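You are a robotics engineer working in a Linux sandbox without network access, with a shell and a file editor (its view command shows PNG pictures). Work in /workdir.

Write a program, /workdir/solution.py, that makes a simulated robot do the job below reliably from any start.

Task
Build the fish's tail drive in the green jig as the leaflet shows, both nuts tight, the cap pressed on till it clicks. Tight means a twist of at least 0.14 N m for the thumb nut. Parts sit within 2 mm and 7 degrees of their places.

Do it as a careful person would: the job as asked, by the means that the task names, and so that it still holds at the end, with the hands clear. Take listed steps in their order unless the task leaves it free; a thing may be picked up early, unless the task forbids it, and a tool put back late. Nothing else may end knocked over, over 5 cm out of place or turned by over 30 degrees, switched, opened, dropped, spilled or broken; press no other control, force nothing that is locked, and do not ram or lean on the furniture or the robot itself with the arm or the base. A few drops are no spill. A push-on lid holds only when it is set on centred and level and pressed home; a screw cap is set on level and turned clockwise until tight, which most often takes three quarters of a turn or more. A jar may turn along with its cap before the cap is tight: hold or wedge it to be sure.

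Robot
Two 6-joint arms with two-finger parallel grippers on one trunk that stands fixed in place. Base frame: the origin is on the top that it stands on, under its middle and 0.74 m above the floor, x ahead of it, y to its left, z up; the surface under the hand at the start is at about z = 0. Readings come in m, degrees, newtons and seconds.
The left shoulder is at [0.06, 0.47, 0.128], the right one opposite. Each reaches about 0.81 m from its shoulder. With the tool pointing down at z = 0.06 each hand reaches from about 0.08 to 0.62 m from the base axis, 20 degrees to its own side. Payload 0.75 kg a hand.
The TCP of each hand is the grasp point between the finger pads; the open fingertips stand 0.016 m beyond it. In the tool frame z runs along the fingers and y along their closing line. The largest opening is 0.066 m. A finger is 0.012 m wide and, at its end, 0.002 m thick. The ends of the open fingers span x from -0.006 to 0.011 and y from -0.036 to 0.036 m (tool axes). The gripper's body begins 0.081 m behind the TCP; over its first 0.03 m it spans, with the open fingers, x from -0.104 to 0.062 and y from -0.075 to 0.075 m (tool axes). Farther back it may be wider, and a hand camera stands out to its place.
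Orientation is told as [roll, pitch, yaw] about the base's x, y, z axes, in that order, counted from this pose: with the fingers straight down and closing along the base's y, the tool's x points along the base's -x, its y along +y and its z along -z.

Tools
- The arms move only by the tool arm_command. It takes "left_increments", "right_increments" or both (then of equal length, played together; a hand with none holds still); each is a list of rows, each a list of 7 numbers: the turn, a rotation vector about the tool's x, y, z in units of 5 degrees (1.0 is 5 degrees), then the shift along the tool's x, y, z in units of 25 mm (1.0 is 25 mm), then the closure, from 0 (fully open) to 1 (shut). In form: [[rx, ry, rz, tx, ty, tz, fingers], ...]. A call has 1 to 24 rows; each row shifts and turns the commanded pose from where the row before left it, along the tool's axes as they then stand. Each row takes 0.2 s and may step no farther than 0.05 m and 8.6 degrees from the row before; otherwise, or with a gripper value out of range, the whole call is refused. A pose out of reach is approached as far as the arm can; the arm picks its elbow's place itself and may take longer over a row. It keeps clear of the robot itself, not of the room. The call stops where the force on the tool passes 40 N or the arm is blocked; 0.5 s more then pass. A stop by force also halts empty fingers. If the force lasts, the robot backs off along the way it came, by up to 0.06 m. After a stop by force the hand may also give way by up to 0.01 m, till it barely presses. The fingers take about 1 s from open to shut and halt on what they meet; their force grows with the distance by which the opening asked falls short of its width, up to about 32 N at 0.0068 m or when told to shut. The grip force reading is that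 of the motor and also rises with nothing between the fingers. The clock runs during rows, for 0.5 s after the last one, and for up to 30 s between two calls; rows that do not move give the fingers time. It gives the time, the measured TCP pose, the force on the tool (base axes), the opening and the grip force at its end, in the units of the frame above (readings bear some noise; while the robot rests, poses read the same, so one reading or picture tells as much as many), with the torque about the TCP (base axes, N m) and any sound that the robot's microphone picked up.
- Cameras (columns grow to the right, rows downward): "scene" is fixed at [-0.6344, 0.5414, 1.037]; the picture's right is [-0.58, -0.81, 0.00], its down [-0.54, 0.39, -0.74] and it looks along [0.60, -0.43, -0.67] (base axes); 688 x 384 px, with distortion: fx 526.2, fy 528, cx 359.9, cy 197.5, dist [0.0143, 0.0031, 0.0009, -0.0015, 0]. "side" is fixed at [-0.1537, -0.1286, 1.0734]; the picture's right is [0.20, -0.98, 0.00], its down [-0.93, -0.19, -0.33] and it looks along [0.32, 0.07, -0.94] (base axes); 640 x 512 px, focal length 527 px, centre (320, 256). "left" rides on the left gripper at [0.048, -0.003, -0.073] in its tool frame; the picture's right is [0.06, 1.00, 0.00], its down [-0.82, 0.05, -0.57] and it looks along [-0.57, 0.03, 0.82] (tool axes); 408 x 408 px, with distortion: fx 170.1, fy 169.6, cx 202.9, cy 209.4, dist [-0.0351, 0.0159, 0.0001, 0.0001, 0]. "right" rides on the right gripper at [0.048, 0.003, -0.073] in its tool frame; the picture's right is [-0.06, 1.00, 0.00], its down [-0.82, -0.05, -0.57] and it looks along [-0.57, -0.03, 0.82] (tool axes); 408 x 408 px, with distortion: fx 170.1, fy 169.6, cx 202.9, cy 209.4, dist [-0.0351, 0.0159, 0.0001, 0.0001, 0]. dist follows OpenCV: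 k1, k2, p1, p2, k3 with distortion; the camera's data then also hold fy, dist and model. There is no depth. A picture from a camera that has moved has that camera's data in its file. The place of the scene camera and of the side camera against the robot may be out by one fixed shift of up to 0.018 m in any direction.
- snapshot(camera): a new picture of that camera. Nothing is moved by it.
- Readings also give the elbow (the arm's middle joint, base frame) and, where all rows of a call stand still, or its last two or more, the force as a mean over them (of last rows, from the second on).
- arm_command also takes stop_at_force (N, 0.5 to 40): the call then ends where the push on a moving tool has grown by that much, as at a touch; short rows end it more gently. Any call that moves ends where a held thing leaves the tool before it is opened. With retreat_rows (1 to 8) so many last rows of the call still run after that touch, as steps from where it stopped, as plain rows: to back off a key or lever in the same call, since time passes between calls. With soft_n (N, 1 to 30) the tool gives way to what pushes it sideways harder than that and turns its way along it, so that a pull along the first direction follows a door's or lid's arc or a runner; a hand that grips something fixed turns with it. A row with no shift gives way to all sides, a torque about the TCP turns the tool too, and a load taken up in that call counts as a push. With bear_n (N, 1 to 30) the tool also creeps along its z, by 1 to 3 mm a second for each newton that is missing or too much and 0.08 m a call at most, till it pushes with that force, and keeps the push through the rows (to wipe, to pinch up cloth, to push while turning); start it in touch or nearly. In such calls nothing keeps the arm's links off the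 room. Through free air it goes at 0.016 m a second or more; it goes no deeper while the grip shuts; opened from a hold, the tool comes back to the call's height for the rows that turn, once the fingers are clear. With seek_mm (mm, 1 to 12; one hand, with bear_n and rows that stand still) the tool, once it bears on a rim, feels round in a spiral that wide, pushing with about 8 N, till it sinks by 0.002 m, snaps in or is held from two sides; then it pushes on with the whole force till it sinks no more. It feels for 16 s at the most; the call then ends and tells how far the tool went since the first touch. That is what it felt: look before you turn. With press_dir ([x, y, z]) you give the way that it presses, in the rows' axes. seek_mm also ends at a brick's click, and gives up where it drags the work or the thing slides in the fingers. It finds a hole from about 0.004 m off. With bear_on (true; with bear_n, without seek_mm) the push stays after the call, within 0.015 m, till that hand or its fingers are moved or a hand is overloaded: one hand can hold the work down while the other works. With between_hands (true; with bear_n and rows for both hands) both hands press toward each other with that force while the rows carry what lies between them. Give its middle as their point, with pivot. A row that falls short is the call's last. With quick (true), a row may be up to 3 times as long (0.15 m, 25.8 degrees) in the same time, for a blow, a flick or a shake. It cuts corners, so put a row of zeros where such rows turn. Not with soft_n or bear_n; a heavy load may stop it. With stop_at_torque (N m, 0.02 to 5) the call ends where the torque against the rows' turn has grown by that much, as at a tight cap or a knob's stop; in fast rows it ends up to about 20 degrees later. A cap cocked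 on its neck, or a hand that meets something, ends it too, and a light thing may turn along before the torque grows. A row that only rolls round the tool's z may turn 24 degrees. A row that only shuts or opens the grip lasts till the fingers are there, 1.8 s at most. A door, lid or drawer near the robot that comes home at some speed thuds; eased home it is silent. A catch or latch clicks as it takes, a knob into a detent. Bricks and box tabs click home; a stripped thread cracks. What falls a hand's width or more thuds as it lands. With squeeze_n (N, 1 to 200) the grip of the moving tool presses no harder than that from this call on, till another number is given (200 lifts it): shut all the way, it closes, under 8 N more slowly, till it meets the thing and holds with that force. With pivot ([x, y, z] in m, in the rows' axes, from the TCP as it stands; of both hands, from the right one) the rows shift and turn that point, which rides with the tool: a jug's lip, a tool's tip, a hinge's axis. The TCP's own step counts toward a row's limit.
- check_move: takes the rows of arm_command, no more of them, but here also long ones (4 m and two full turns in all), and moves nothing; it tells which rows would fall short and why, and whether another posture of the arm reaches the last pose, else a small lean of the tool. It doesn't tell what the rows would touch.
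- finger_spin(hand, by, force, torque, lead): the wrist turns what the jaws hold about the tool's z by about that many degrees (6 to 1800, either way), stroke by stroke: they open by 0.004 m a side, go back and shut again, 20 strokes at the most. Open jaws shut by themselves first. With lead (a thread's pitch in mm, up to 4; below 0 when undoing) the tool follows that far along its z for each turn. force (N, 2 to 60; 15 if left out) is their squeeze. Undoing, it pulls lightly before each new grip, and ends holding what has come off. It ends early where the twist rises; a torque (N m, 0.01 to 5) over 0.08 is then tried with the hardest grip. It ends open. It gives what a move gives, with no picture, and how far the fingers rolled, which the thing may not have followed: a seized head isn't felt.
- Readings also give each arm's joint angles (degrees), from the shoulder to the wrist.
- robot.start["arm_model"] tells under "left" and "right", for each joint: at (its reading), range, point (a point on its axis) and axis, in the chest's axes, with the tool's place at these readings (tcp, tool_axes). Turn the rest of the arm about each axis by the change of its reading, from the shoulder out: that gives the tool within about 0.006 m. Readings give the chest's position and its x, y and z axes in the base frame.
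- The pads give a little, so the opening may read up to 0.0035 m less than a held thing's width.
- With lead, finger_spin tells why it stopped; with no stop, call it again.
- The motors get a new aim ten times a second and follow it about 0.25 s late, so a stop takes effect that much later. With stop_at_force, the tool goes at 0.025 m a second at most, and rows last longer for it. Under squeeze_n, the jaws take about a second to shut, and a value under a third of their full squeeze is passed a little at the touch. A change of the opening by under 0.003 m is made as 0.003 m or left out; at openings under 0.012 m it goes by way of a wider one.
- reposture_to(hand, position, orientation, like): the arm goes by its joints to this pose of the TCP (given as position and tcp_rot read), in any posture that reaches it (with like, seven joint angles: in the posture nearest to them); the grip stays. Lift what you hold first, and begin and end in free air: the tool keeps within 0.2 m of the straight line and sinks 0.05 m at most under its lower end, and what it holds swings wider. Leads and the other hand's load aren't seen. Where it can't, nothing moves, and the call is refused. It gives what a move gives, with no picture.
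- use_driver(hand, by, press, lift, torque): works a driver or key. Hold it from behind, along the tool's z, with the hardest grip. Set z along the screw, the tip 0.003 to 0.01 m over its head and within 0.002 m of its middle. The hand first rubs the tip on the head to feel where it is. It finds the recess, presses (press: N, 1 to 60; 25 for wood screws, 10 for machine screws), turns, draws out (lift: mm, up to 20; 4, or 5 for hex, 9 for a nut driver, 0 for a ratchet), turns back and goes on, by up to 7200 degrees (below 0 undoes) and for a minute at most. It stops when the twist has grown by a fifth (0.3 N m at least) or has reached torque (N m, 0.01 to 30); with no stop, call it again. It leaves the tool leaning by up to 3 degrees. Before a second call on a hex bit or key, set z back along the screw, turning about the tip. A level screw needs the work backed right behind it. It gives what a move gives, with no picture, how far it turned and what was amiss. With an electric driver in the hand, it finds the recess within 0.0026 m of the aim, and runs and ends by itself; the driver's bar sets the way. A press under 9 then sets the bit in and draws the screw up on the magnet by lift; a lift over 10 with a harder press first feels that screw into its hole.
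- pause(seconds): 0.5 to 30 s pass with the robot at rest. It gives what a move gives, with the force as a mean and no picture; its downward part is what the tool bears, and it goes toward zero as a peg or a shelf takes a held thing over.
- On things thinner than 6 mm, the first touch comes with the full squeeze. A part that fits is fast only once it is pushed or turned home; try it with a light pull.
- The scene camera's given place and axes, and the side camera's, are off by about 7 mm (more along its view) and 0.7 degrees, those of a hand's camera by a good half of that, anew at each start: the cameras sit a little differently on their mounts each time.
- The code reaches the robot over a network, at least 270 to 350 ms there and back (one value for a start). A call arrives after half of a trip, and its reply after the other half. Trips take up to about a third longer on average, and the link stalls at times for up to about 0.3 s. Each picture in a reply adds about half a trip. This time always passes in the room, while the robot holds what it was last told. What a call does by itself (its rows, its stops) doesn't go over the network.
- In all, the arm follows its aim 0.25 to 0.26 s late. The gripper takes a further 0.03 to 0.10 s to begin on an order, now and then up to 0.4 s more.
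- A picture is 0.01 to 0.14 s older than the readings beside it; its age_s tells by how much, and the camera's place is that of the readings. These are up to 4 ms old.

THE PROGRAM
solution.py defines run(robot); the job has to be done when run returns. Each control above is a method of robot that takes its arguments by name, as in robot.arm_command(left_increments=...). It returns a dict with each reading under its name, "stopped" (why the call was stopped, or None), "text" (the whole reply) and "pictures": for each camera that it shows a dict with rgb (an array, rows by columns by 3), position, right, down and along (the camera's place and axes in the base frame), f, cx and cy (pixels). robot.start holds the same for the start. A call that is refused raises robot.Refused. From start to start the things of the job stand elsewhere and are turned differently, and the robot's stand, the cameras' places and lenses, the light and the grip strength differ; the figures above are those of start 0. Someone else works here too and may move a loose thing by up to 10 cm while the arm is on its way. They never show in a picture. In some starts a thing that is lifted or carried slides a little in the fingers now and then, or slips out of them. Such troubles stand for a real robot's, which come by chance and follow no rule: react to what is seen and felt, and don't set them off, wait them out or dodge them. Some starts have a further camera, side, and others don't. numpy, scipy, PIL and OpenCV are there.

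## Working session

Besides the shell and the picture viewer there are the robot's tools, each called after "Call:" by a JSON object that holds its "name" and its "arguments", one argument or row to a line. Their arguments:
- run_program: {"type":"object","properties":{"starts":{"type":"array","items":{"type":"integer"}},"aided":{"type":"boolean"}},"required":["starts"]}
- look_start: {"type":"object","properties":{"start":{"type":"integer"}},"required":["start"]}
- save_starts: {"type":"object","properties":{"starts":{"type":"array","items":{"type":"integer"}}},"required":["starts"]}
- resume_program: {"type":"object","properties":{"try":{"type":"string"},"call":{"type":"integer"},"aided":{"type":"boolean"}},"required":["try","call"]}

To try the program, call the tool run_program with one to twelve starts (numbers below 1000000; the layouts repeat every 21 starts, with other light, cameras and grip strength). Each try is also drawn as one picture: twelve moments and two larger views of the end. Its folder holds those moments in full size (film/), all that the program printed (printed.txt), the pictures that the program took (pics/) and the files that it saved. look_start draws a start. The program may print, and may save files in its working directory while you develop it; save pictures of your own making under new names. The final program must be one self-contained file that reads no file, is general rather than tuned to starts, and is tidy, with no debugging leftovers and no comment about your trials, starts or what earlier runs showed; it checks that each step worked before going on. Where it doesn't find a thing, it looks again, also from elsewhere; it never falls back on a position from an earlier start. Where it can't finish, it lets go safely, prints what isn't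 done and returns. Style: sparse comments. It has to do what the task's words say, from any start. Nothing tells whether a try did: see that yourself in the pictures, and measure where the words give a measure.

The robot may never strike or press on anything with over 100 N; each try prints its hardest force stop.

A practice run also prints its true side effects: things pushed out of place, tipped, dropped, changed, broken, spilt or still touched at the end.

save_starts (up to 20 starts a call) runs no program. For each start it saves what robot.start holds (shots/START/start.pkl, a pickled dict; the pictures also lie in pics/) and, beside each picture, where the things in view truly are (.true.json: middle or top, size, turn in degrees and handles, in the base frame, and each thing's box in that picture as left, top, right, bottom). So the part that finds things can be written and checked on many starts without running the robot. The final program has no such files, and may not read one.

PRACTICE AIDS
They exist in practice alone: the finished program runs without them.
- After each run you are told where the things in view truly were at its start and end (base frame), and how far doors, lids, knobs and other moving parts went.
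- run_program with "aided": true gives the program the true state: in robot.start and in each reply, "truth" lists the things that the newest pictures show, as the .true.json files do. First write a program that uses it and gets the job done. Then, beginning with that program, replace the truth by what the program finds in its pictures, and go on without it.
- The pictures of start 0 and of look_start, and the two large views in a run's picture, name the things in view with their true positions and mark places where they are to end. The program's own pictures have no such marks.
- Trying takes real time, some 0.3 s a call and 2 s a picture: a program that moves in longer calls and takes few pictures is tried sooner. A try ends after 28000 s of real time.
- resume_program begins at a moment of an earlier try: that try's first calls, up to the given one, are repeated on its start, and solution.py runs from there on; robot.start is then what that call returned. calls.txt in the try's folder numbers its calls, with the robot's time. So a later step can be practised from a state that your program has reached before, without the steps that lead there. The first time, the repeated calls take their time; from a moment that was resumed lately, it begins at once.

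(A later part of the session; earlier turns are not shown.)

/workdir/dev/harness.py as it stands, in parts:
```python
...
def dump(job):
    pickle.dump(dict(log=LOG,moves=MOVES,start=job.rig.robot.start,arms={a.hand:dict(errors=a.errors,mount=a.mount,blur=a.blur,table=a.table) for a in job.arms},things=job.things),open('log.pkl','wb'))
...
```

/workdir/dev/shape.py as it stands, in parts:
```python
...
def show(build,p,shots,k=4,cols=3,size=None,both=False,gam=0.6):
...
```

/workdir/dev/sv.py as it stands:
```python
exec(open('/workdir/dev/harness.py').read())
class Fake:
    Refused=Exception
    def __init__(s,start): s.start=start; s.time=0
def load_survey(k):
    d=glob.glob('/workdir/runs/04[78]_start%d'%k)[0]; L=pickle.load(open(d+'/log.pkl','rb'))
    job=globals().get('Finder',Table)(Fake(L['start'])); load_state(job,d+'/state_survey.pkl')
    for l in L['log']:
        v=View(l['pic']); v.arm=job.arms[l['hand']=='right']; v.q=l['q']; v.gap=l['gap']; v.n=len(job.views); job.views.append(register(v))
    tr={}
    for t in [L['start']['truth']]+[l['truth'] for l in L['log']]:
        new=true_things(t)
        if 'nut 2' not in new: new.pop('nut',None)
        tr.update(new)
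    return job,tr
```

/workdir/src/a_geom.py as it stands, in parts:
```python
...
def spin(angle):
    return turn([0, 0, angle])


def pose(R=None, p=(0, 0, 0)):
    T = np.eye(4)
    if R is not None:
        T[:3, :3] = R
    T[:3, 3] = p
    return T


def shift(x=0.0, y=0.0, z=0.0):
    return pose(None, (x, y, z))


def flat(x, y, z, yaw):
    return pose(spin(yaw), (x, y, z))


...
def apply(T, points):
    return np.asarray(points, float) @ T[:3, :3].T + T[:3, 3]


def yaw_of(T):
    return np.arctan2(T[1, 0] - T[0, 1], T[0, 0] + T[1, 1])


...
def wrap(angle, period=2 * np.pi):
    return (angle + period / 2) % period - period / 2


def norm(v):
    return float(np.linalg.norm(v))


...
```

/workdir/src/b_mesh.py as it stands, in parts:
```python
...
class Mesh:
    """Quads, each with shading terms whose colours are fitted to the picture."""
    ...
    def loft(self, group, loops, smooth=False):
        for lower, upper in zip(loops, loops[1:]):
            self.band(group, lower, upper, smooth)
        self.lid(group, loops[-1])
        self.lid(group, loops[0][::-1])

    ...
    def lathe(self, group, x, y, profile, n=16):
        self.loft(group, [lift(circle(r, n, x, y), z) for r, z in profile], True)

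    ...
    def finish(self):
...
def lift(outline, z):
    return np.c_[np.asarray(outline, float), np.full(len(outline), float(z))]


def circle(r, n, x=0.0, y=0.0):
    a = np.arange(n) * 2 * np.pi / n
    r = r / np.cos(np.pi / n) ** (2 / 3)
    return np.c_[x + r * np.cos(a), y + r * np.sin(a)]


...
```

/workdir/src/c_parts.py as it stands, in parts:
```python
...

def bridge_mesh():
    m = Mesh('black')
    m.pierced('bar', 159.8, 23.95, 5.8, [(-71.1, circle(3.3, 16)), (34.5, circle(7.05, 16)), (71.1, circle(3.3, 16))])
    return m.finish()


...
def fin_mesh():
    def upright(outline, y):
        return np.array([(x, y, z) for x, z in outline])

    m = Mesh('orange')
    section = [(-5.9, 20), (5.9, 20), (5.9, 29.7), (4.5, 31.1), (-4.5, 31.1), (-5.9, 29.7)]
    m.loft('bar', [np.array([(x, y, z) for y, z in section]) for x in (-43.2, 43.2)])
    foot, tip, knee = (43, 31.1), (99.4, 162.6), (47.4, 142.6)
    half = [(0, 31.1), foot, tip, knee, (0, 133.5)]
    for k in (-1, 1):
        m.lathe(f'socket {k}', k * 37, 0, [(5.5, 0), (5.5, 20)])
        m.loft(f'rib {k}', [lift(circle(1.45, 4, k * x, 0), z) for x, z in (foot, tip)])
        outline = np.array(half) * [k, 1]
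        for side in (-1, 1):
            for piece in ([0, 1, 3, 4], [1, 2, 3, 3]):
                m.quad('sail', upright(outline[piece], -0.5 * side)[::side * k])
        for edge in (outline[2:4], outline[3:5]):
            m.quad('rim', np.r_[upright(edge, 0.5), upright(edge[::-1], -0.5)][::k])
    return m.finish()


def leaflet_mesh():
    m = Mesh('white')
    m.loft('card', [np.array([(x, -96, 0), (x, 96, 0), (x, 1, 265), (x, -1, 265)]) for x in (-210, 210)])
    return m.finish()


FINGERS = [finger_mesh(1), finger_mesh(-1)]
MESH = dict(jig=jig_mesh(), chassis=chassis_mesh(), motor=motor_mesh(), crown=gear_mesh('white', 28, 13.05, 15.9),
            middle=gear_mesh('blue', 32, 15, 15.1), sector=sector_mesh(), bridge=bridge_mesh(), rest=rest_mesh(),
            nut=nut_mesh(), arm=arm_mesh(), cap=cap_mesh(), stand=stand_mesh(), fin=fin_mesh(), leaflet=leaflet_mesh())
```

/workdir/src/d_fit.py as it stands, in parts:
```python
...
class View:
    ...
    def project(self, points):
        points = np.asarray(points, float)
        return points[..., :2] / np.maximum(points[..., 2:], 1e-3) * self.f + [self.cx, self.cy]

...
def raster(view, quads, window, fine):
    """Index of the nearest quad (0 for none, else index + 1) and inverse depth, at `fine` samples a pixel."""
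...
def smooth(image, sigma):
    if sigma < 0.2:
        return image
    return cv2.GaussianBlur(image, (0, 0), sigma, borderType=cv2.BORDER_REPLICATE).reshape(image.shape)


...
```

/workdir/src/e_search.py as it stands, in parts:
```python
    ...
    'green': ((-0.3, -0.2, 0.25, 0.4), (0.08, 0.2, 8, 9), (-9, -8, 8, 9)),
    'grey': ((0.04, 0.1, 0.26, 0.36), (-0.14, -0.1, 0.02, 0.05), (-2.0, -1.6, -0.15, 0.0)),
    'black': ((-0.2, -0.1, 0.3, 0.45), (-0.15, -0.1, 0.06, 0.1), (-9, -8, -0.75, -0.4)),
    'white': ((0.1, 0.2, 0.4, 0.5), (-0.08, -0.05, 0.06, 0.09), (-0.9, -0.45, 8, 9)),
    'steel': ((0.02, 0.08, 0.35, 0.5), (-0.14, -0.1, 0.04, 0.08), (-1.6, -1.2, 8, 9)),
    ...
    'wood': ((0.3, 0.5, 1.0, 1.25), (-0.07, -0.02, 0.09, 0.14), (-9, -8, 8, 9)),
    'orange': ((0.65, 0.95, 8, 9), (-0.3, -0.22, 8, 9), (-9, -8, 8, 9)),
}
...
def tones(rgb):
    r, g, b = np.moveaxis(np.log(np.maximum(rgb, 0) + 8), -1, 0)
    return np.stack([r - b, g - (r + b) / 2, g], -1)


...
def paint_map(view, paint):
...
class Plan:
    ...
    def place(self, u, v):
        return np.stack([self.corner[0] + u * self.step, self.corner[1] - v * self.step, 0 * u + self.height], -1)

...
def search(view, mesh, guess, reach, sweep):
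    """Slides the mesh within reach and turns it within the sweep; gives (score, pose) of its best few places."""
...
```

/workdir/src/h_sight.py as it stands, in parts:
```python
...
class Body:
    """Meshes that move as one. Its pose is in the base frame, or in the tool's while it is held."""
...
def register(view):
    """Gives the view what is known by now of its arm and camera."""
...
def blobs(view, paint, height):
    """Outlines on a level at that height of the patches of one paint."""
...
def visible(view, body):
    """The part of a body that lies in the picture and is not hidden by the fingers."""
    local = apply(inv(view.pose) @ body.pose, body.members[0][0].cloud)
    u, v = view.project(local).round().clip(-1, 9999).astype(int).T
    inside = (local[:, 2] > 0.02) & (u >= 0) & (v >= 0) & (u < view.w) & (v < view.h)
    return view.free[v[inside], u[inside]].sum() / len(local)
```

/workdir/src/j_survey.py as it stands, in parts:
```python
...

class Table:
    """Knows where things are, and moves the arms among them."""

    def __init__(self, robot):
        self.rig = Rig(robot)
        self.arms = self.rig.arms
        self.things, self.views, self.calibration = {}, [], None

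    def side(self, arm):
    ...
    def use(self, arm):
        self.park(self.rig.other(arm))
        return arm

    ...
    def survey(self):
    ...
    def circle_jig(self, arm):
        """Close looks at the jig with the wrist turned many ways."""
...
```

View /workdir/v/a.jpg

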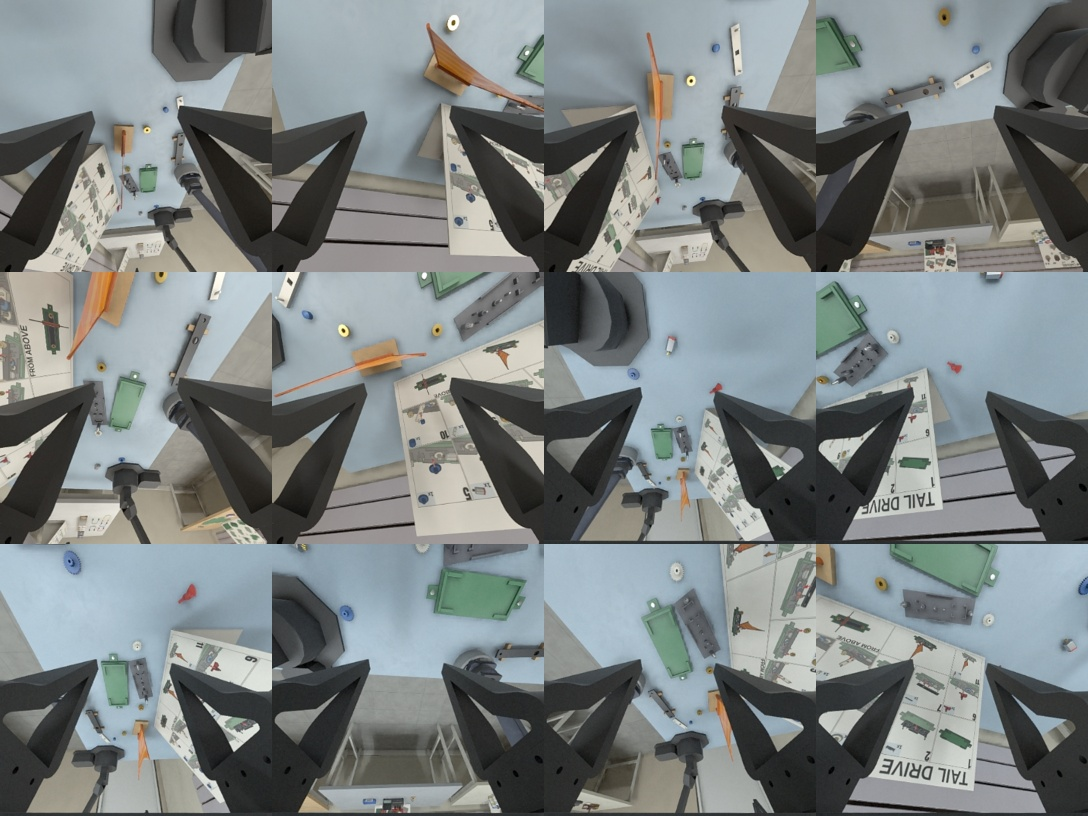

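```bash
cd /workdir; export OMP_NUM_THREADS=1 OPENBLAS_NUM_THREADS=1
python - <<'E'
import re
s=open('src/e_search.py').read()
s=s.replace("""    'orange': (""","""    'table': ((-0.16, -0.08, 0.07, 0.12), (-0.08, -0.04, 0.04, 0.08), (-1.1, -0.7, 8, 9)),
    'orange': (""")
open('src/e_search.py','w').write(s)
E
cat > src/k_find.py <<'E'


# ---------------------------------------------------------------- finding things

CELL = 0.008
GRID = np.stack(np.meshgrid(np.arange(-0.45, 0.75, CELL), np.arange(-0.7, 0.7, CELL)), -1)


def level_votes(views, paint, z):
    """For each cell of a level, how much of that paint each view shows there, and whether it shows the cell."""
    points = np.dstack([GRID, np.full(GRID.shape[:2], z)])
    found, seen = [], []
    for view in views:
        local = apply(inv(view.pose), points)
        lookup = np.where(local[..., 2:] > 0.03, view.project(local), -9).clip(-9, 9999).astype(np.float32)
        weight = np.minimum(1, 0.4 / np.linalg.norm(local, axis=2)) ** 3
        for total, image in ((found, smooth(paint_map(view, paint) * view.free, 1.5)), (seen, view.free)):
            total.append(weight * cv2.remap(image, lookup, None, cv2.INTER_LINEAR))
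    return np.array(found), np.array(seen)


def best_stand(layers):
    """Score and pose at which points, given as (map, points) for some levels, gather the most."""
    best = (-9.0, None)
    for yaw in np.arange(0, np.pi, 4 * DEG):
        total = 0
        for image, points in layers:
            cells = np.round(points @ spin(yaw)[:2, :2].T / CELL).astype(int)
            n = np.abs(cells).max()
            kernel = np.zeros((2 * n + 1, 2 * n + 1), np.float32)
            np.add.at(kernel, (cells[:, 1] + n, cells[:, 0] + n), 1)
            total = total + cv2.filter2D(image.astype(np.float32), -1, kernel, borderType=cv2.BORDER_CONSTANT)
        _, score, _, (u, v) = cv2.minMaxLoc(total)
        best = max(best, (score, flat(*GRID[v, u], 0, yaw)), key=lambda t: t[0])
    return best


def find_leaflet(views):
    def row(y, half=0.2):
        return np.array([(x, k * y) for x in np.linspace(-half, half, 21) for k in (-1, 1)])

    def share(paint, z):
        found, seen = level_votes(views, paint, z)
        return found.sum(0) / (seen.sum(0) + 0.2)

    layers = []
    for z in (0.01, 0.05, 0.1, 0.16, 0.22):
        depth = 0.096 * (1 - z / 0.265)
        layers.append(((share('white', z) - 2 * share('table', z)) / 210, row(depth)))
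    layers.append((share('table', 0) / 42, row(0.106)))
    return best_stand(layers)


def find_fin(views):
    layers = []
    for z in np.arange(0.04, 0.15, 0.02):
        found, seen = level_votes(views, 'orange', z + 0.012)
        half = 0.04 + 0.42 * (z - 0.031)
        layers.append((found.sum(0) / (seen.sum(0) + 0.3) / 90, np.c_[np.linspace(-half, half, 15), np.zeros(15)]))
    score, T = best_stand(layers)
    return score, shift(z=0.012) @ T
E
cat > dev/t_find1.py <<'E'
exec(open('/workdir/dev/sv.py').read())
for k in range(105,126):
    job,tr=load_survey(k); out=[]
    for n,f in (('leaflet',find_leaflet),('fin',find_fin)):
        t=time.time(); s,T=f(job.views); d=inv(tr[n])@T
        out.append('%s %.2f d=%s yaw %.0f (%.1fs)'%(n,s,(d[:3,3]*1e3).round(0),wrap(yaw_of(d),np.pi)/DEG,time.time()-t))
    print(k,k%21,*out)
E
python dev/t_find1.py
```

```text
105 0 leaflet 1.19 d=[3. 2. 0.] yaw 1 (0.9s) fin 0.62 d=[11.  3.  0.] yaw -3 (0.6s)
106 1 leaflet 1.23 d=[-2.  4.  0.] yaw -1 (0.9s) fin 0.60 d=[-5.  1.  0.] yaw -2 (0.5s)
107 2 leaflet 1.22 d=[ 4. -5.  0.] yaw -2 (0.9s) fin 0.62 d=[-0.  6.  0.] yaw 0 (0.5s)
108 3 leaflet 1.23 d=[5. 6. 0.] yaw 1 (0.9s) fin 0.69 d=[ 1. -3.  0.] yaw -4 (0.5s)
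109 4 leaflet 1.20 d=[-4.  8.  0.] yaw -1 (0.8s) fin 0.69 d=[ 4. -2.  0.] yaw 1 (0.5s)
110 5 leaflet 1.25 d=[ 5. -2.  0.] yaw -2 (0.8s) fin 0.54 d=[-2.  5.  0.] yaw -2 (0.5s)
111 6 leaflet 1.19 d=[-8. -1.  0.] yaw -2 (0.8s) fin 0.46 d=[-6.  5.  0.] yaw -1 (0.5s)
112 7 leaflet 1.17 d=[-9. -4.  0.] yaw 2 (0.9s) fin 0.66 d=[12.  3.  0.] yaw -2 (0.5s)
113 8 leaflet 1.17 d=[ -75. -655.    0.] yaw 4 (1.2s) fin 0.77 d=[-2.  4.  0.] yaw -1 (0.7s)
114 9 leaflet 1.22 d=[12.  2.  0.] yaw 1 (1.5s) fin 0.74 d=[5. 4. 0.] yaw -2 (1.1s)
115 10 leaflet 1.25 d=[2. 0. 0.] yaw 0 (1.5s) fin 0.59 d=[-2.  7.  0.] yaw 2 (0.6s)
116 11 leaflet 1.25 d=[-5. 12.  0.] yaw 0 (0.9s) fin 0.52 d=[-1. -4.  0.] yaw -3 (0.7s)
117 12 leaflet 1.15 d=[ -26. -651.    0.] yaw 4 (1.9s) fin 0.82 d=[-4. 11.  0.] yaw 9 (0.8s)
118 13 leaflet 1.20 d=[2. 4. 0.] yaw 1 (1.8s) fin 0.50 d=[ 8. -6.  0.] yaw -2 (1.0s)
119 14 leaflet 1.24 d=[-4.  6.  0.] yaw 0 (1.2s) fin 0.53 d=[ 4. -6.  0.] yaw -3 (0.5s)
120 15 leaflet 1.26 d=[-1.  4.  0.] yaw -1 (1.2s) fin 0.58 d=[38. 12. 23.] yaw -30 (0.6s)
121 16 leaflet 1.27 d=[ 8. -5.  0.] yaw -1 (0.9s) fin 0.41 d=[1. 4. 0.] yaw -4 (0.7s)
122 17 leaflet 1.25 d=[-12.  -6.   0.] yaw 1 (1.0s) fin 0.49 d=[ 8. -3.  0.] yaw 0 (0.6s)
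123 18 leaflet 1.24 d=[ 2. -7.  0.] yaw 0 (0.8s) fin 0.67 d=[-1.  5.  0.] yaw -2 (0.7s)
124 19 leaflet 1.19 d=[-0. -5.  0.] yaw 1 (0.9s) fin 0.55 d=[0. 4. 0.] yaw 0 (0.5s)
125 20 leaflet 1.13 d=[-15.   6.   0.] yaw -1 (0.9s) fin 0.68 d=[ 3. -5.  0.] yaw 1 (0.5s)
```

```bash
cd /workdir; export OMP_NUM_THREADS=1 OPENBLAS_NUM_THREADS=1
cat > dev/v2.py <<'E'
exec(open('/workdir/dev/sv.py').read())
k=int(sys.argv[1]); job,tr=load_survey(k)
ims=[]
for i in (2,3,4,8,9,10):
    v=job.views[i]
    a=(255*(v.rgb.clip(0,255)/255)**0.7).astype('uint8')[:,:,::-1]
    ims.append(cv2.resize(a,(200,200)))
for i in (2,3,4,8,9,10):
    v=job.views[i]
    b=np.dstack([paint_map(v,'table'),paint_map(v,'white'),paint_map(v,'grey')])*v.free[...,None]*255
    ims.append(cv2.resize(b.astype('uint8'),(200,200)))
cv2.imwrite('/workdir/v/a.jpg',np.vstack([np.hstack(ims[i:i+6]) for i in (0,6)]))
print(tr['leaflet'][:3,3],find_leaflet(job.views))
E
python dev/v2.py 113
```

```text
[-0.2  -0.07  0.  ] (1.1679927110671997, array([[ 0.03, -1.  ,  0.  ,  0.45],
       [ 1.  ,  0.03,  0.  , -0.21],
       [ 0.  ,  0.  ,  1.  ,  0.  ],
       [ 0.  ,  0.  ,  0.  ,  1.  ]]))
```

View /workdir/v/a.jpg

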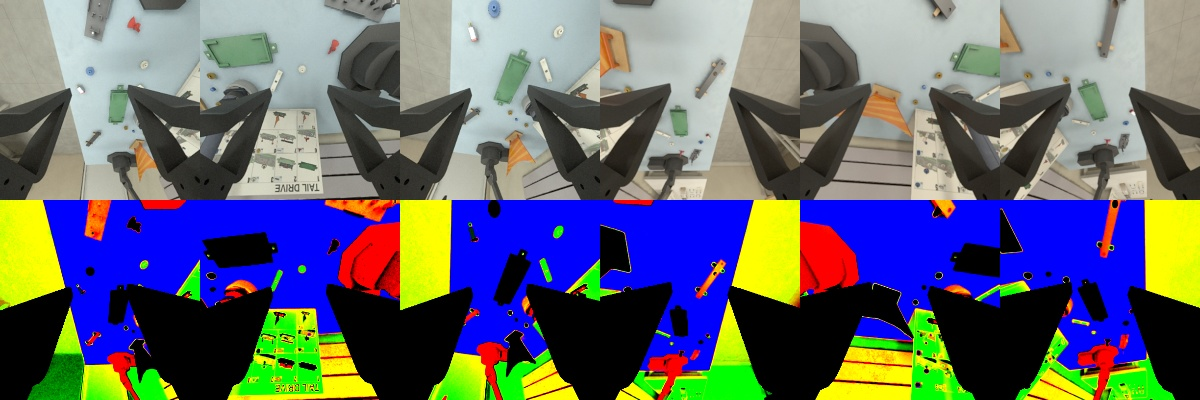

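```bash
cd /workdir; export OMP_NUM_THREADS=1 OPENBLAS_NUM_THREADS=1
cat > src/k_find.py <<'E'


# ---------------------------------------------------------------- finding things

CELL = 0.008
GRID = np.stack(np.meshgrid(np.arange(-0.45, 0.75, CELL), np.arange(-0.7, 0.7, CELL)), -1)
# Paint, the height and the area (mm) of its patch, and the turn after which the part looks the same.
SIGNS = dict(chassis=('grey', 6, 8000, 360), bridge=('black', 16, 4000, 360), motor=('red', 9, 90, 360),
             sector=('red', 8, 520, 360), arm=('white', 7, 1600, 180), crown=('white', 5, 620, 0),
             middle=('blue', 5, 800, 0), cap=('blue', 8, 210, 0), nut=('brass', 10, 400, 0), fin=('orange', 0, 0, 180))
SUPPORTS = dict(bridge='rest', fin='stand')


def kind(name):
    return name.split()[0]


def printed_paper(view):
    light = tones(view.rgb)[..., 2]
    ink = smooth(np.abs(light - smooth(light, 2)) * view.free, 6)
    return paint_map(view, 'white') * np.minimum(ink / 0.025, 1)


def level_share(views, image_of, z):
    """For each cell of a level, the mean of what the views show there."""
    points = np.dstack([GRID, np.full(GRID.shape[:2], z)])
    found, seen = 0, 0.25
    for view in views:
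        local = apply(inv(view.pose), points)
        lookup = np.where(local[..., 2:] > 0.03, view.project(local), -9).clip(-9, 9999).astype(np.float32)
        weight = np.minimum(1, 0.4 / np.linalg.norm(local, axis=2)) ** 3
        found += weight * cv2.remap(smooth(image_of(view) * view.free, 1.5), lookup, None, cv2.INTER_LINEAR)
        seen += weight * cv2.remap(view.free, lookup, None, cv2.INTER_LINEAR)
    return found / seen


def best_stand(layers):
    """Score and pose at which points, given as (map, points) for some levels, gather the most."""
    best = (-9.0, None)
    for yaw in np.arange(0, np.pi, 3 * DEG):
        total = 0
        for image, points in layers:
            cells = np.round(points @ spin(yaw)[:2, :2].T / CELL).astype(int)
            n = np.abs(cells).max()
            kernel = np.zeros((2 * n + 1, 2 * n + 1), np.float32)
            np.add.at(kernel, (cells[:, 1] + n, cells[:, 0] + n), 1 / len(points))
            total = total + cv2.filter2D(image.astype(np.float32), -1, kernel, borderType=cv2.BORDER_CONSTANT)
        _, score, _, (u, v) = cv2.minMaxLoc(total)
        best = max(best, (score, flat(*GRID[v, u], 0, yaw)), key=lambda t: t[0])
    return best


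def find_leaflet(views):
    def rows(y):
        return np.array([(x, k * y) for x in np.linspace(-0.2, 0.2, 21) for k in (-1, 1)])

    def bare(view):
        return paint_map(view, 'table')

    layers = [((level_share(views, printed_paper, z) - 2 * level_share(views, bare, z)) / 5, rows(0.096 - 0.362 * z))
              for z in (0.01, 0.05, 0.1, 0.16, 0.22)]
    return best_stand(layers + [(level_share(views, bare, 0), rows(0.106))])


def find_fin(views):
    layers = [(level_share(views, lambda view: paint_map(view, 'orange'), z + 0.012) / 6,
               np.c_[np.linspace(-1, 1, 15) * (0.027 + 0.42 * z), np.zeros(15)]) for z in np.arange(0.04, 0.15, 0.02)]
    score, T = best_stand(layers)
    return score, shift(z=0.012) @ T


def masked(view, bodies):
    """The view without the places where these bodies, each a (mesh, pose), show."""
    quads = np.concatenate([apply(inv(view.pose) @ T, mesh.faces) for mesh, T in bodies])
    clear = (raster(view, quads, (0, 0, view.w, view.h), 1)[0] == 0).astype(np.float32)
    view = copy.copy(view)
    view.free = view.free * cv2.erode(clear, np.ones((3, 3), np.uint8))
    return view


def rest_height(name):
    return 0.012 if name in SUPPORTS else 0.0


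def candidates(views, name):
    """Places on the table where that part seems to lie, as (score, pose), the likeliest first."""
    paint, height, usual, sweep = SIGNS[name]
    mesh, seeds = MESH[name], []
    size = norm(mesh.high[:2] - mesh.low[:2])
    for view in views:
        for spots, area in blobs(view, paint, height * MM):
            if 0.25 < area / (usual * MM * MM) < 3.5:
                seeds.append((norm(np.r_[spots.mean(0), 0] - view.pose[:3, 3]), spots.mean(0), view))
    found = []
    for _, spot, view in sorted(seeds, key=lambda seed: seed[0]):
        if any(norm(T[:2, 3] - spot) < 0.012 + size / 4 and score > 0.3 for score, T in found):
            continue
        score, T = search(view, mesh, flat(*spot, rest_height(name), 0), 0.008 + size / 3, sweep * DEG)[0]
        if score > 0.3:
            found.append(confirm(views, name, T))
    return sorted(found, key=lambda t: -t[0])


def confirm(views, name, T):
    """Mean score and pose of a part in the views that show that place best."""
    mesh, sweep = MESH[name], SIGNS[name][3]
    weights = [max(visible(view, Body(mesh, T)) - 0.4, 0) * (0.3 / norm(view.pose[:3, 3] - T[:3, 3])) ** 3 for view in views]
    votes = [(weights[k], *search(views[k], mesh, T, 0.012, min(sweep, 24) * DEG)[0])
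             for k in np.argsort(weights)[::-1][:4] if weights[k] > 0.05]
    if not votes:
        return 0.0, T
    score = sum(weight * score for weight, score, _ in votes) / (sum(vote[0] for vote in votes) + 0.05)
    return score, max(votes, key=lambda vote: vote[0] * vote[1] ** 3)[2]
E
cat >> src/c_parts.py <<'E'
E
python - <<'E'
s=open('/workdir/src/c_parts.py').read()
s=s.replace("""FINGERS = [""","""def foot_mesh():
    m = Mesh('none')
    m.loft('plate', [lift(circle(0.95 * 113, 8) @ spin(np.pi / 8)[:2, :2], z) for z in (0, 12)])
    m.lathe('column', 0, 0, [(68, 12), (68, 150)], 14)
    return m.finish()


def post_mesh():
    m = Mesh('none')
    m.lathe('post', 0, 0, [(45, 0), (45, 30), (24, 45), (24, 560)], 14)
    return m.finish()


FINGERS = [""")
s=s.replace("leaflet=leaflet_mesh())","leaflet=leaflet_mesh(),\n            foot=foot_mesh(), post=post_mesh())")
open('/workdir/src/c_parts.py','w').write(s)
E
cat > dev/t_find2.py <<'E'
exec(open('/workdir/dev/sv.py').read())
for k in map(int,sys.argv[1:]):
    job,tr=load_survey(k); out=[]; t=time.time()
    fixed=[(MESH['post'],np.eye(4)),(MESH['jig'],job.things['jig'])]+[(MESH['foot'],shift(*a.chain.base[:2])) for a in job.arms]
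    s,T=find_leaflet(job.views); d=inv(tr['leaflet'])@T; out.append('leaflet %.2f %.0f'%(s,norm(d[:2,3])*1e3)); fixed.append((MESH['leaflet'],T))
    views=[masked(v,fixed) for v in job.views]
    s,T=find_fin(views); d=inv(tr['fin'])@T; out.append('fin %.2f %.0f'%(s,norm(d[:2,3])*1e3))
    views=[masked(v,[(MESH['fin'],T),(MESH['stand'],shift(z=-.012)@T)]) for v in views]
    for n in SIGNS:
        if n=='fin': continue
        c=candidates(views,n); o=[]
        for s,T in c[:3+(n=='nut')]:
            who=min(tr,key=lambda m:norm(tr[m][:2,3]-T[:2,3])); e=norm(tr[who][:2,3]-T[:2,3])*1e3
            if kind(who)==n and e<25: o.append('*%.2f %.0fmm%s'%(s,e,' %.0fd'%(wrap(yaw_of(T)-yaw_of(tr[who]),SIGNS[n][3]*DEG)/DEG) if SIGNS[n][3] else ''))
            else: o.append('%.2f %s'%(s,who if e<40 else '(%.2f %.2f)'%tuple(T[:2,3])))
        out.append(n+' '+', '.join(o))
    print(k,' | '.join(out),'%.0fs'%(time.time()-t),flush=True)
E
python dev/t_find2.py 105 106 107 108 109 113 > /tmp/a.txt & python dev/t_find2.py 110 111 112 117 114 115; wait; cat /tmp/a.txt
```

```text
110 leaflet 1.15 5 | fin 0.54 5 | chassis *0.68 3mm -1d, 0.38 rest, 0.25 (-0.08 0.15) | bridge *0.42 2mm 2d, 0.41 chassis, 0.37 (0.05 -0.07) | motor *0.51 7mm -2d, *0.51 8mm -2d | sector *0.81 8mm -1d | arm *0.79 7mm -1d, *0.53 21mm -1d, 0.39 (0.46 -0.61) | crown *0.82 3mm, 0.52 arm, 0.48 arm | middle *0.78 5mm, 0.25 cap, 0.25 cap | cap *0.82 7mm, 0.39 middle | nut *0.69 6mm, *0.61 5mm, 0.11 arm, 0.09 arm 25s
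111 leaflet 1.16 11 | fin 0.47 8 | chassis *0.74 7mm -1d, 0.37 rest, 0.24 (-0.09 -0.16) | bridge 0.43 chassis, *0.37 4mm -178d, 0.28 (0.71 -0.34) | motor *0.51 4mm -1d | sector *0.83 3mm -0d | arm *0.77 5mm 0d, 0.37 (-0.06 0.38), 0.28 bridge | crown *0.80 5mm, 0.54 arm, 0.54 arm | middle *0.68 4mm, 0.25 cap, 0.25 cap | cap *0.80 5mm, 0.39 middle | nut *0.61 6mm, *0.57 8mm 26s
112 leaflet 1.17 6 | fin 0.66 13 | chassis *0.67 6mm -179d, 0.39 bridge, 0.00 (-0.07 0.49) | bridge *0.34 5mm -7d, 0.34 rest, 0.22 (0.73 -0.20) | motor *0.62 6mm 1d | sector *0.80 6mm 2d | arm *0.75 5mm 0d, 0.36 bridge, 0.34 (0.45 0.63) | crown *0.79 6mm, 0.52 arm, 0.52 arm | middle *0.80 7mm | cap *0.79 5mm, 0.36 middle | nut *0.69 6mm, *0.61 6mm, 0.07 motor 24s
117 leaflet 0.96 22 | fin 0.83 12 | chassis *0.72 4mm -1d, 0.36 bridge, 0.26 (-0.08 -0.49) | bridge *0.71 2mm 1d, 0.42 chassis, 0.27 (0.70 0.30) | motor *0.54 2mm -0d | sector *0.85 3mm -0d | arm *0.83 4mm -0d, 0.36 (0.37 0.16), 0.35 (0.37 0.17) | crown *0.78 1mm, 0.53 arm, 0.53 arm | middle *0.82 3mm, 0.29 cap, 0.28 cap | cap *0.70 3mm, 0.44 middle | nut *0.65 3mm, *0.29 5mm, *0.29 6mm, *0.29 5mm 18s
114 leaflet 1.14 4 | fin 0.75 6 | chassis *0.66 3mm -180d, 0.34 rest, 0.23 (-0.13 -0.13) | bridge *0.46 1mm -179d, 0.28 (-0.06 0.48), 0.22 chassis | motor *0.64 4mm 1d | sector *0.81 5mm 1d, 0.18 motor | arm *0.84 4mm -1d, 0.30 (-0.11 -0.18), 0.30 (-0.11 0.18) | crown *0.81 4mm, 0.51 arm, 0.51 arm | middle *0.81 5mm, 0.26 cap | cap *0.74 2mm, 0.39 middle | nut *0.55 1mm, *0.53 2mm 27s
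115 leaflet 1.20 2 | fin 0.60 2 | chassis *0.69 5mm -180d, 0.39 bridge, 0.24 (-0.08 0.13) | bridge *0.36 3mm -2d, 0.28 chassis, 0.27 (0.12 0.24) | motor *0.54 2mm -1d | sector *0.81 3mm 1d, 0.23 motor, 0.19 motor | arm *0.81 1mm -1d, 0.33 (-0.06 -0.30), 0.31 (-0.06 0.25) | crown *0.82 5mm, 0.54 arm, 0.54 arm | middle *0.70 2mm | cap *0.79 2mm, 0.44 middle | nut *0.71 1mm, *0.60 0mm 19s
105 leaflet 1.13 11 | fin 0.64 11 | chassis *0.70 2mm -180d, 0.40 bridge, 0.00 (-0.08 0.50) | bridge 0.43 chassis, 0.43 rest, 0.00 (-0.06 0.48) | motor *0.46 2mm 2d | sector *0.82 1mm 0d, 0.12 motor | arm *0.77 4mm 1d, 0.48 (0.42 0.15), 0.39 (0.47 0.16) | crown *0.80 1mm, 0.51 arm, 0.51 arm | middle *0.55 2mm, 0.23 cap | cap *0.77 3mm, 0.37 middle | nut *0.66 1mm, *0.52 1mm, 0.14 motor, 0.14 motor 27s
106 leaflet 1.20 4 | fin 0.60 5 | chassis *0.68 8mm 180d, 0.39 bridge, 0.20 (-0.08 -0.16) | bridge *0.38 5mm 179d, 0.34 chassis, 0.19 (0.63 -0.05) | motor *0.44 6mm 0d | sector *0.79 7mm -2d | arm *0.81 1mm -2d, 0.42 (-0.05 0.37), 0.30 bridge | crown *0.81 7mm, 0.51 arm, 0.48 arm | middle *0.83 6mm, 0.27 cap, 0.27 cap | cap *0.80 3mm, 0.37 middle | nut *0.66 1mm, *0.59 3mm, 0.17 motor, 0.00 arm 26s
107 leaflet 1.17 6 | fin 0.60 6 | chassis *0.71 4mm 179d, 0.39 bridge, 0.00 (-0.09 0.53) | bridge 0.46 chassis, *0.36 2mm 178d, 0.31 (-0.06 0.48) | motor *0.66 3mm 2d | sector *0.81 7mm -2d | arm *0.79 7mm 0d, 0.36 bridge, 0.33 rest | crown *0.78 4mm, 0.51 arm, 0.51 arm | middle *0.73 2mm | cap *0.76 8mm, 0.38 middle | nut *0.60 7mm, *0.60 5mm 21s
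108 leaflet 1.15 4 | fin 0.66 3 | chassis *0.68 3mm -1d, 0.39 bridge, 0.19 (-0.07 0.30) | bridge *0.38 9mm -2d, 0.37 chassis, 0.27 (0.73 0.33) | motor *0.49 1mm 4d | sector *0.81 4mm -0d | arm *0.84 3mm 0d, 0.30 bridge, 0.29 rest | crown *0.78 3mm, 0.54 arm, 0.52 arm | middle *0.82 2mm, 0.30 cap, 0.28 cap | cap *0.76 2mm, 0.37 middle | nut *0.67 1mm, *0.60 1mm, 0.32 motor 22s
109 leaflet 1.15 9 | fin 0.68 5 | chassis *0.73 6mm 1d, 0.36 bridge, 0.24 (-0.07 -0.14) | bridge *0.45 5mm -180d, 0.30 chassis, 0.29 (0.02 -0.04) | motor *0.56 5mm 2d | sector *0.82 5mm -1d, 0.23 motor | arm *0.83 2mm -1d, 0.40 (-0.06 0.37), 0.34 bridge | crown *0.80 6mm, 0.53 arm, 0.52 arm | middle *0.80 6mm, 0.29 cap, 0.29 cap | cap *0.80 3mm, 0.37 middle | nut *0.59 3mm, *0.52 5mm 25s
113 leaflet 0.91 8 | fin 0.80 4 | chassis *0.65 5mm 0d, 0.33 (0.24 0.15) | bridge *0.59 5mm 2d, 0.35 chassis, 0.11 (0.65 0.11) | motor *0.35 3mm 4d | sector *0.84 6mm -0d, 0.10 motor, 0.10 motor | arm *0.80 4mm 0d, 0.25 rest, 0.11 chassis | crown *0.81 3mm, 0.50 arm, 0.50 arm | middle *0.82 4mm, 0.27 cap | cap *0.74 3mm, 0.37 middle | nut *0.45 3mm, *0.45 2mm, 0.33 motor 19s
```

```bash
cd /workdir; export OMP_NUM_THREADS=1 OPENBLAS_NUM_THREADS=1
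cat > dev/t_find3.py <<'E'
exec(open('/workdir/dev/sv.py').read())
for k in range(105,126):
    job,tr=load_survey(k); o=[]
    for n,pts in (('bridge',[(x*MM,0,5.8*MM) for x in (-50,-40,-20,0,10,55)]),('chassis',[(x*MM,y*MM,4*MM) for x in (-50,-10,20,55) for y in (-17,17)])):
        T=tr[n]; vs=sorted([v for v in job.views if visible(v,Body(MESH[n],T))>.9],key=lambda v:norm(v.pose[:3,3]-T[:3,3]))[:3]
        for v in vs:
            u,w=v.project(apply(inv(v.pose)@T,pts)).round().astype(int).clip(0,407).T
            o.append(str(np.median(tones(v.rgb)[w,u]-v.table,0).round(2)))
        o.append('|')
    print(k,*o)
E
python dev/t_find3.py
```

```text
105 [ 0.17 -0.03 -0.66] [ 0.16 -0.02 -0.38] [ 0.19 -0.03 -1.23] | [ 0.15 -0.04 -0.71] [ 0.15 -0.04 -0.79] [ 0.08 -0.02 -0.8 ] |
106 [ 0.17 -0.03 -0.47] [ 0.17 -0.04 -0.51] [ 0.21 -0.02 -0.92] | [ 0.14 -0.04 -0.68] [ 0.15 -0.03 -0.56] [ 0.1  -0.03 -0.75] |
107 [ 0.17 -0.03 -0.45] [ 0.18 -0.03 -0.61] [ 0.17 -0.03 -0.51] | [ 0.14 -0.05 -0.83] [ 0.14 -0.04 -0.71] [ 0.12 -0.03 -0.86] |
108 [ 0.17 -0.02 -0.55] [ 0.17 -0.03 -0.59] [ 0.19 -0.02 -0.67] | [ 0.14 -0.03 -0.62] [ 0.15 -0.03 -0.65] [ 0.12 -0.04 -0.66] |
109 [ 0.19 -0.02 -0.43] [ 0.2  -0.03 -0.84] [ 0.2  -0.04 -0.95] | [ 0.16 -0.04 -0.65] [ 0.16 -0.03 -0.32] [ 0.15 -0.04 -0.47] |
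110 [ 0.15 -0.02 -0.73] [ 0.16 -0.02 -0.47] [ 0.15 -0.02 -0.5 ] | [ 0.14 -0.04 -0.71] [ 0.14 -0.04 -0.82] [ 0.13 -0.04 -0.67] |
111 [ 0.18 -0.02 -0.6 ] [ 0.18 -0.02 -0.58] [ 0.17 -0.02 -0.43] | [ 0.15 -0.04 -0.75] [ 0.15 -0.03 -0.84] [ 0.14 -0.04 -0.7 ] |
112 [ 0.17 -0.03 -0.45] [ 0.18 -0.03 -0.57] [ 0.22 -0.01 -0.97] | [ 0.14 -0.03 -0.38] [ 0.16 -0.03 -0.44] [ 0.12 -0.03 -0.71] |
113 [ 0.18 -0.02 -0.76] [ 0.17 -0.02 -0.55] [ 0.18 -0.03 -0.85] | [ 0.16 -0.03 -0.6 ] [ 0.15 -0.03 -0.69] [ 0.14 -0.04 -0.78] |
114 [ 0.17 -0.03 -0.46] [ 0.17 -0.02 -0.8 ] [ 0.17 -0.03 -0.66] | [ 0.15 -0.03 -0.33] [ 0.15 -0.03 -0.35] [ 0.13 -0.03 -0.57] |
115 [ 0.16 -0.02 -0.34] [ 0.17 -0.02 -0.61] [ 0.16 -0.02 -0.44] | [ 0.16 -0.04 -0.49] [ 0.16 -0.04 -0.31] [ 0.11 -0.04 -0.65] |
116 [ 0.17 -0.02 -0.42] [ 0.15 -0.02 -0.59] [ 0.2  -0.02 -0.67] | [ 0.11 -0.03 -0.46] [ 0.13 -0.03 -0.34] [ 0.14 -0.03 -0.75] |
117 [ 0.17 -0.03 -0.97] [ 0.17 -0.04 -0.81] [ 0.18 -0.03 -0.98] | [ 0.14 -0.04 -0.74] [ 0.14 -0.04 -0.89] [ 0.14 -0.04 -0.87] |
118 [ 0.17 -0.02 -0.28] [ 0.17 -0.03 -0.47] [ 0.17 -0.02 -0.56] | [ 0.16 -0.03 -0.44] [ 0.15 -0.04 -0.68] [ 0.15 -0.04 -0.69] |
119 [ 0.2  -0.02 -0.99] [ 0.19 -0.03 -0.45] [ 0.23 -0.03 -1.21] | [ 0.15 -0.03 -0.86] [ 0.16 -0.03 -0.37] [ 0.13 -0.03 -0.78] |
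120 [ 0.17 -0.01 -0.66] [ 0.19 -0.03 -0.35] [ 0.22 -0.03 -1.13] | [ 0.15 -0.03 -0.51] [ 0.16 -0.04 -0.85] [ 0.16 -0.04 -0.55] |
121 [ 0.17 -0.02 -0.62] [ 0.18 -0.02 -0.4 ] [ 0.23 -0.06 -1.22] | [ 0.15 -0.03 -0.48] [ 0.16 -0.03 -0.4 ] [ 0.16 -0.02 -0.47] |
122 [ 0.17 -0.03 -0.33] [ 0.17 -0.04 -0.6 ] [ 0.19 -0.03 -0.67] | [ 0.11 -0.03 -0.66] [ 0.11 -0.03 -0.39] [ 0.13 -0.02 -0.42] |
123 [ 0.18 -0.02 -0.48] [ 0.17 -0.02 -0.51] [ 0.18 -0.04 -0.75] | [ 0.15 -0.04 -0.53] [ 0.13 -0.03 -0.76] [ 0.14 -0.03 -0.56] |
124 [ 0.17 -0.01 -0.59] [ 0.17 -0.02 -0.49] [ 0.19 -0.02 -0.77] | [ 0.15 -0.03 -0.54] [ 0.16 -0.03 -0.48] [ 0.13 -0.03 -0.58] |
125 [ 0.16 -0.02 -0.37] [ 0.17 -0.02 -0.7 ] [ 0.17 -0.02 -0.48] | [ 0.14 -0.05 -0.68] [ 0.15 -0.04 -0.91] [ 0.16 -0.07 -0.79] |
```

```bash
cd /workdir; export OMP_NUM_THREADS=1 OPENBLAS_NUM_THREADS=1
python - <<'E'
s=open('/workdir/src/c_parts.py').read()
s=s.replace("""def bridge_mesh():
    m = Mesh('black')""","""def bridge_mesh():
    m = Mesh('grey')""")
s=s.replace("upright(outline[piece], -0.5 * side)","upright(outline[piece], -0.15 * side)").replace("np.r_[upright(edge, 0.5), upright(edge[::-1], -0.5)]","np.r_[upright(edge, 0.15), upright(edge[::-1], -0.15)]")
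open('/workdir/src/c_parts.py','w').write(s)
s=open('/workdir/src/b_mesh.py').read() if False else None
s=open('/workdir/src/e_search.py').read()
s=s.replace("""    'grey': ((0.04, 0.1, 0.26, 0.36), (-0.14, -0.1, 0.02, 0.05), (-2.0, -1.6, -0.15, 0.0)),
    'black': ((-0.2, -0.1, 0.3, 0.45), (-0.15, -0.1, 0.06, 0.1), (-9, -8, -0.75, -0.4)),
""","""    'grey': ((0.04, 0.1, 0.26, 0.36), (-0.14, -0.1, 0.02, 0.05), (-2.4, -2.0, -0.15, 0.0)),
""")
open('/workdir/src/e_search.py','w').write(s)

s=open('/workdir/src/k_find.py').read()
a=s.index("# Paint, the height"); b=s.index("def printed_paper")
s=s[:a]+'''# Paint, height and area (mm) of its patch, the turn that leaves the part alike, and the least score; big ones first.
SIGNS = dict(chassis=('grey', 6, 8000, 360, 0.47), bridge=('grey', 16, 4000, 360, 0.42),
             arm=('white', 7, 1600, 180, 0.55), middle=('blue', 5, 800, 0, 0.42), crown=('white', 5, 620, 0, 0.58),
             sector=('red', 8, 520, 360, 0.45), motor=('red', 9, 90, 360, 0.28), cap=('blue', 8, 210, 0, 0.5),
             nut=('brass', 10, 400, 0, 0.24))
SUPPORTS = dict(bridge='rest', fin='stand')
LOOSE = ['fin', 'chassis', 'bridge', 'arm', 'middle', 'crown', 'sector', 'motor', 'cap', 'nut 1', 'nut 2']


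'''+s[b:]
a=s.index("def rest_height")
s=s[:a]+'''def candidates(views, name):
    """Places on the table where that part seems to lie, as (score, pose), the likeliest first."""
    paint, height, usual, sweep, least = SIGNS[name]
    mesh, seeds = MESH[name], []
    size = norm(mesh.high[:2] - mesh.low[:2])
    for view in views:
        for spots, area in blobs(view, paint, height * MM):
            spot = spots.mean(0)
            if 0.25 < area / (usual * MM * MM) < 3.5 and -0.2 < spot[0] < 0.65 and abs(spot[1]) < 0.7:
                seeds.append((norm(np.r_[spot, 0] - view.pose[:3, 3]), spot, view))
    found = []
    for _, spot, view in sorted(seeds, key=lambda seed: seed[0]):
        if all(norm(T[:2, 3] - spot) > 0.012 + size / 4 or score < least for score, T in found):
            guess = flat(*spot, 0.012 * (name in SUPPORTS), 0)
            score, T = search(view, mesh, guess, 0.008 + size / 3, sweep * DEG)[0]
            if score > 0.9 * least:
                found.append(confirm(views, name, T))
    return sorted((place for place in found if place[0] > least), key=lambda t: -t[0])


def confirm(views, name, T):
    """Mean score and pose of a part in the views that show that place best."""
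    mesh, sweep = MESH[name], min(SIGNS[name][3], 24) * DEG
    weights = [max(visible(view, Body(mesh, T)) - 0.4, 0) * (0.3 / norm(view.pose[:3, 3] - T[:3, 3])) ** 3
               for view in views]
    votes = [(weights[k], *search(views[k], mesh, T, 0.012, sweep)[0])
             for k in np.argsort(weights)[::-1][:4] if weights[k] > 0.05]
    if not votes:
        return 0.0, T
    score = sum(weight * score for weight, score, _ in votes) / (sum(vote[0] for vote in votes) + 0.05)
    return score, max(votes, key=lambda vote: vote[0] * vote[1] ** 3)[2]


class Finder(Table):
    """Finds the leaflet and the parts."""

    def cleared(self, views, name):
        """The views without the other things that are known."""
        bodies = [(MESH[kind(other)], T) for other, T in self.things.items() if other not in (name, SUPPORTS.get(name))]
        return [masked(register(view), bodies) for view in views]

    def find(self, name, views):
        views = self.cleared(views, name)
        if name == 'leaflet':
            found = [place for place in [find_leaflet(views)] if place[0] > 0.6]
        elif name == 'fin':
            found = [place for place in [find_fin(views)] if place[0] > 0.25]
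        else:
            found = candidates(views, kind(name))
        twins = [T for other, T in self.things.items() if other != name and kind(other) == kind(name)]
        for _, T in found:
            if all(norm(T[:2, 3] - twin[:2, 3]) > 0.018 for twin in twins):
                self.note(name, T)
                return True
        return False

    def note(self, name, T):
        self.things[name] = T
        if name in SUPPORTS and T[2, 3] > 0.006:
            self.things[SUPPORTS[name]] = flat(*T[:2, 3], 0, yaw_of(T))

    def take_stock(self):
        self.survey()
        for name in ('leaflet', 'fin'):
            self.find(name, self.views)
        for arm in self.arms:
            self.circle_jig(self.use(arm))
        for name in LOOSE:
            self.find(name, self.views)
'''
s=s.replace('''def kind(name):
    return name.split()[0]


''','')
open('/workdir/src/k_find.py','w').write(s)
s=open('/workdir/src/j_survey.py').read()
s=s.replace('''class Table:''','''def kind(name):
    return name.split()[0]


class Table:''')
s=s.replace("""        self.things, self.views, self.calibration = {}, [], None
""","""        self.things = {'post': np.eye(4), **{f'foot {arm.hand}': shift(*arm.chain.base[:2]) for arm in self.arms}}
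        self.views, self.calibration = [], None
""")
open('/workdir/src/j_survey.py','w').write(s)
E
cat > dev/t_find2.py <<'E'
exec(open('/workdir/dev/sv.py').read())
for k in map(int,sys.argv[1:]):
    job,tr=load_survey(k); out=[]; t=time.time()
    job.things.update({'post': np.eye(4), **{f'foot {arm.hand}': shift(*arm.chain.base[:2]) for arm in job.arms}})
    _c=candidates; last=[None]
    def candidates(v,n): last[0]=_c(v,n); return last[0]
    for n in ['leaflet']+LOOSE:
        last[0]=[]; ok=job.find(n,job.views)
        if not ok: out.append(n+' MISSING'); continue
        T=job.things[n]; who=min((m for m in tr if kind(m)==kind(n)),key=lambda m:norm(tr[m][:2,3]-T[:2,3])); e=norm(tr[who][:2,3]-T[:2,3])*1e3
        out.append('%s%s %s'%(n[:3],' BAD %.0f'%e if e>15 else '','/'.join('%.0f'%(100*s) for s,_ in last[0])))
    candidates=_c
    print(k,'|'.join(out),'%.0fs'%(time.time()-t),flush=True)
    pickle.dump(job.things,open('/workdir/v/things_%d.pkl'%k,'wb'))
E
python dev/t_find2.py $(seq 105 115) > /tmp/a.txt & python dev/t_find2.py $(seq 116 125); wait; cat /tmp/a.txt
```

```text
116 lea |fin |cha 73|bri 64|arm 83|mid 84|cro 82|sec 81|mot 45|cap 81|nut 70/59|nut 59 12s
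117 lea BAD 22 |fin |cha 72|bri 80|arm 83|mid 82|cro 78|sec 85|mot 54|cap 70|nut 65/29|nut 29 8s
118 lea BAD 165 |fin |cha 68|bri 63|arm 84|middle MISSING|cro 81|sector MISSING|mot 47|cap 80|nut 71/63|nut 63 11s
119 lea BAD 191 |fin |cha 67|bri 77|arm MISSING|mid 80|crown MISSING|sec 76|mot 60|cap 72|nut 61/56|nut 56 12s
120 lea |fin BAD 40 |cha 75|bri 71/53|arm 82|mid 55|cro 78|sec 82|mot 64/63|cap 79|nut 66/48/32/27|nut 48/32/27 12s
121 lea |fin |cha 73|bri 63|arm 80|mid 66|cro 82|sec 79|mot 39|cap 81|nut 63/46|nut 46 10s
122 lea |fin |cha 70|bri 69|arm 75|mid 66|cro 82|sec 81|mot 60|cap 79|nut 70/47|nut 47 18s
123 lea |fin |cha 75|bri 66|arm 77|mid 60|cro 74|sec 83|mot 46|cap 73|nut 54/54|nut 54 23s
124 lea |fin |cha 68|bri 66|arm 84|mid 81|cro 82|sec 82|mot 58|cap 78|nut 54/45|nut 45 20s
125 lea BAD 167 |fin BAD 47 |chassis MISSING|bri 71|arm MISSING|mid 64|cro 78/64|sector MISSING|mot 43|cap 78|nut 66/64|nut 64 14s
105 lea |fin |cha 70|bri 72|arm 77|mid 55|cro 80|sec 82|mot 46|cap 77|nut 66/52|nut 52 13s
106 lea |fin |cha 68|bri 69|arm 81|mid 83|cro 81|sec 79|mot 44|cap 80|nut 66/59|nut 59 11s
107 lea |fin |cha 71|bri 64|arm 79|mid 73|cro 78|sec 81|mot 66|cap 76|nut 60/60|nut 60 10s
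108 lea |fin |cha 69|bri 64/63|arm 84|mid 82|cro 78|sec 81|mot 49|cap 76|nut 67/60|nut 60 11s
109 lea |fin |cha 73|bri 74|arm 83|mid 80|cro 80|sec 82|mot 56|cap 80|nut 59/52|nut 52 10s
110 lea |fin |cha 68|bri 66|arm 79|mid 78|cro 82|sec 81|mot 51/51|cap 82|nut 69/61|nut 61 10s
111 lea |fin |cha 74|bri 71|arm 77|mid 68|cro 80|sec 83|mot 51|cap 80|nut 61/57|nut 57 16s
112 lea |fin |cha 68|bri 60|arm 75|mid 80|cro 79|sec 80|mot 62|cap 79|nut 69/61|nut 61 26s
113 lea |fin |cha 65|bri 80|arm 80|mid 82|cro 81|sec 84|mot 35|cap 74|nut 45/45|nut 45 18s
114 lea |fin |cha 67|bri 66/65|arm 84|mid 81|cro 81|sec 81|mot 64|cap 74|nut 55/53|nut 53 18s
115 lea |fin |cha 70|bri 69|arm 81|mid 70|cro 82|sec 81|mot 54|cap 79|nut 71/60|nut 60 17s
```

```bash
cd /workdir; export OMP_NUM_THREADS=1 OPENBLAS_NUM_THREADS=1
cat > dev/v3.py <<'E'
exec(open('/workdir/dev/sv.py').read())
ims=[]
for k in (118,125,117):
    job,tr=load_survey(k)
    job.things.update({'post': np.eye(4), **{f'foot {arm.hand}': shift(*arm.chain.base[:2]) for arm in job.arms}})
    vs=job.cleared(job.views,'leaflet')
    for V in (job.views,vs):
        s,T=find_leaflet(V); print(k,s,T[:2,3],yaw_of(T)/DEG,tr['leaflet'][:2,3],yaw_of(tr['leaflet'])/DEG)
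    row=[np.dstack([level_share(vs,lambda v:paint_map(v,'table'),z),level_share(vs,printed_paper,z),0*GRID[...,0]]) for z in (0,.05,.1,.16,.22)]
    ims.append(np.hstack(row))
cv2.imwrite('/workdir/v/a.png',(np.vstack(ims)*255).clip(0,255).astype('uint8'))
E
python dev/v3.py
```

```text
118 1.1425597667694092 [0.48 0.05] 81.00000000000001 [0.47 0.06] -101.0
118 1.2127892971038818 [0.31 0.06] 90.00000000000001 [0.47 0.06] -101.0
125 1.060086727142334 [0.48 0.  ] 90.00000000000001 [0.47 0.01] -91.0
125 1.0869803428649902 [0.31 0.04] 90.00000000000001 [0.47 0.01] -91.0
117 0.9606577754020691 [-0.19 -0.  ] 84.0 [-0.19  0.02] 84.0
117 0.9609923362731934 [-0.19 -0.  ] 84.0 [-0.19  0.02] 84.0
```

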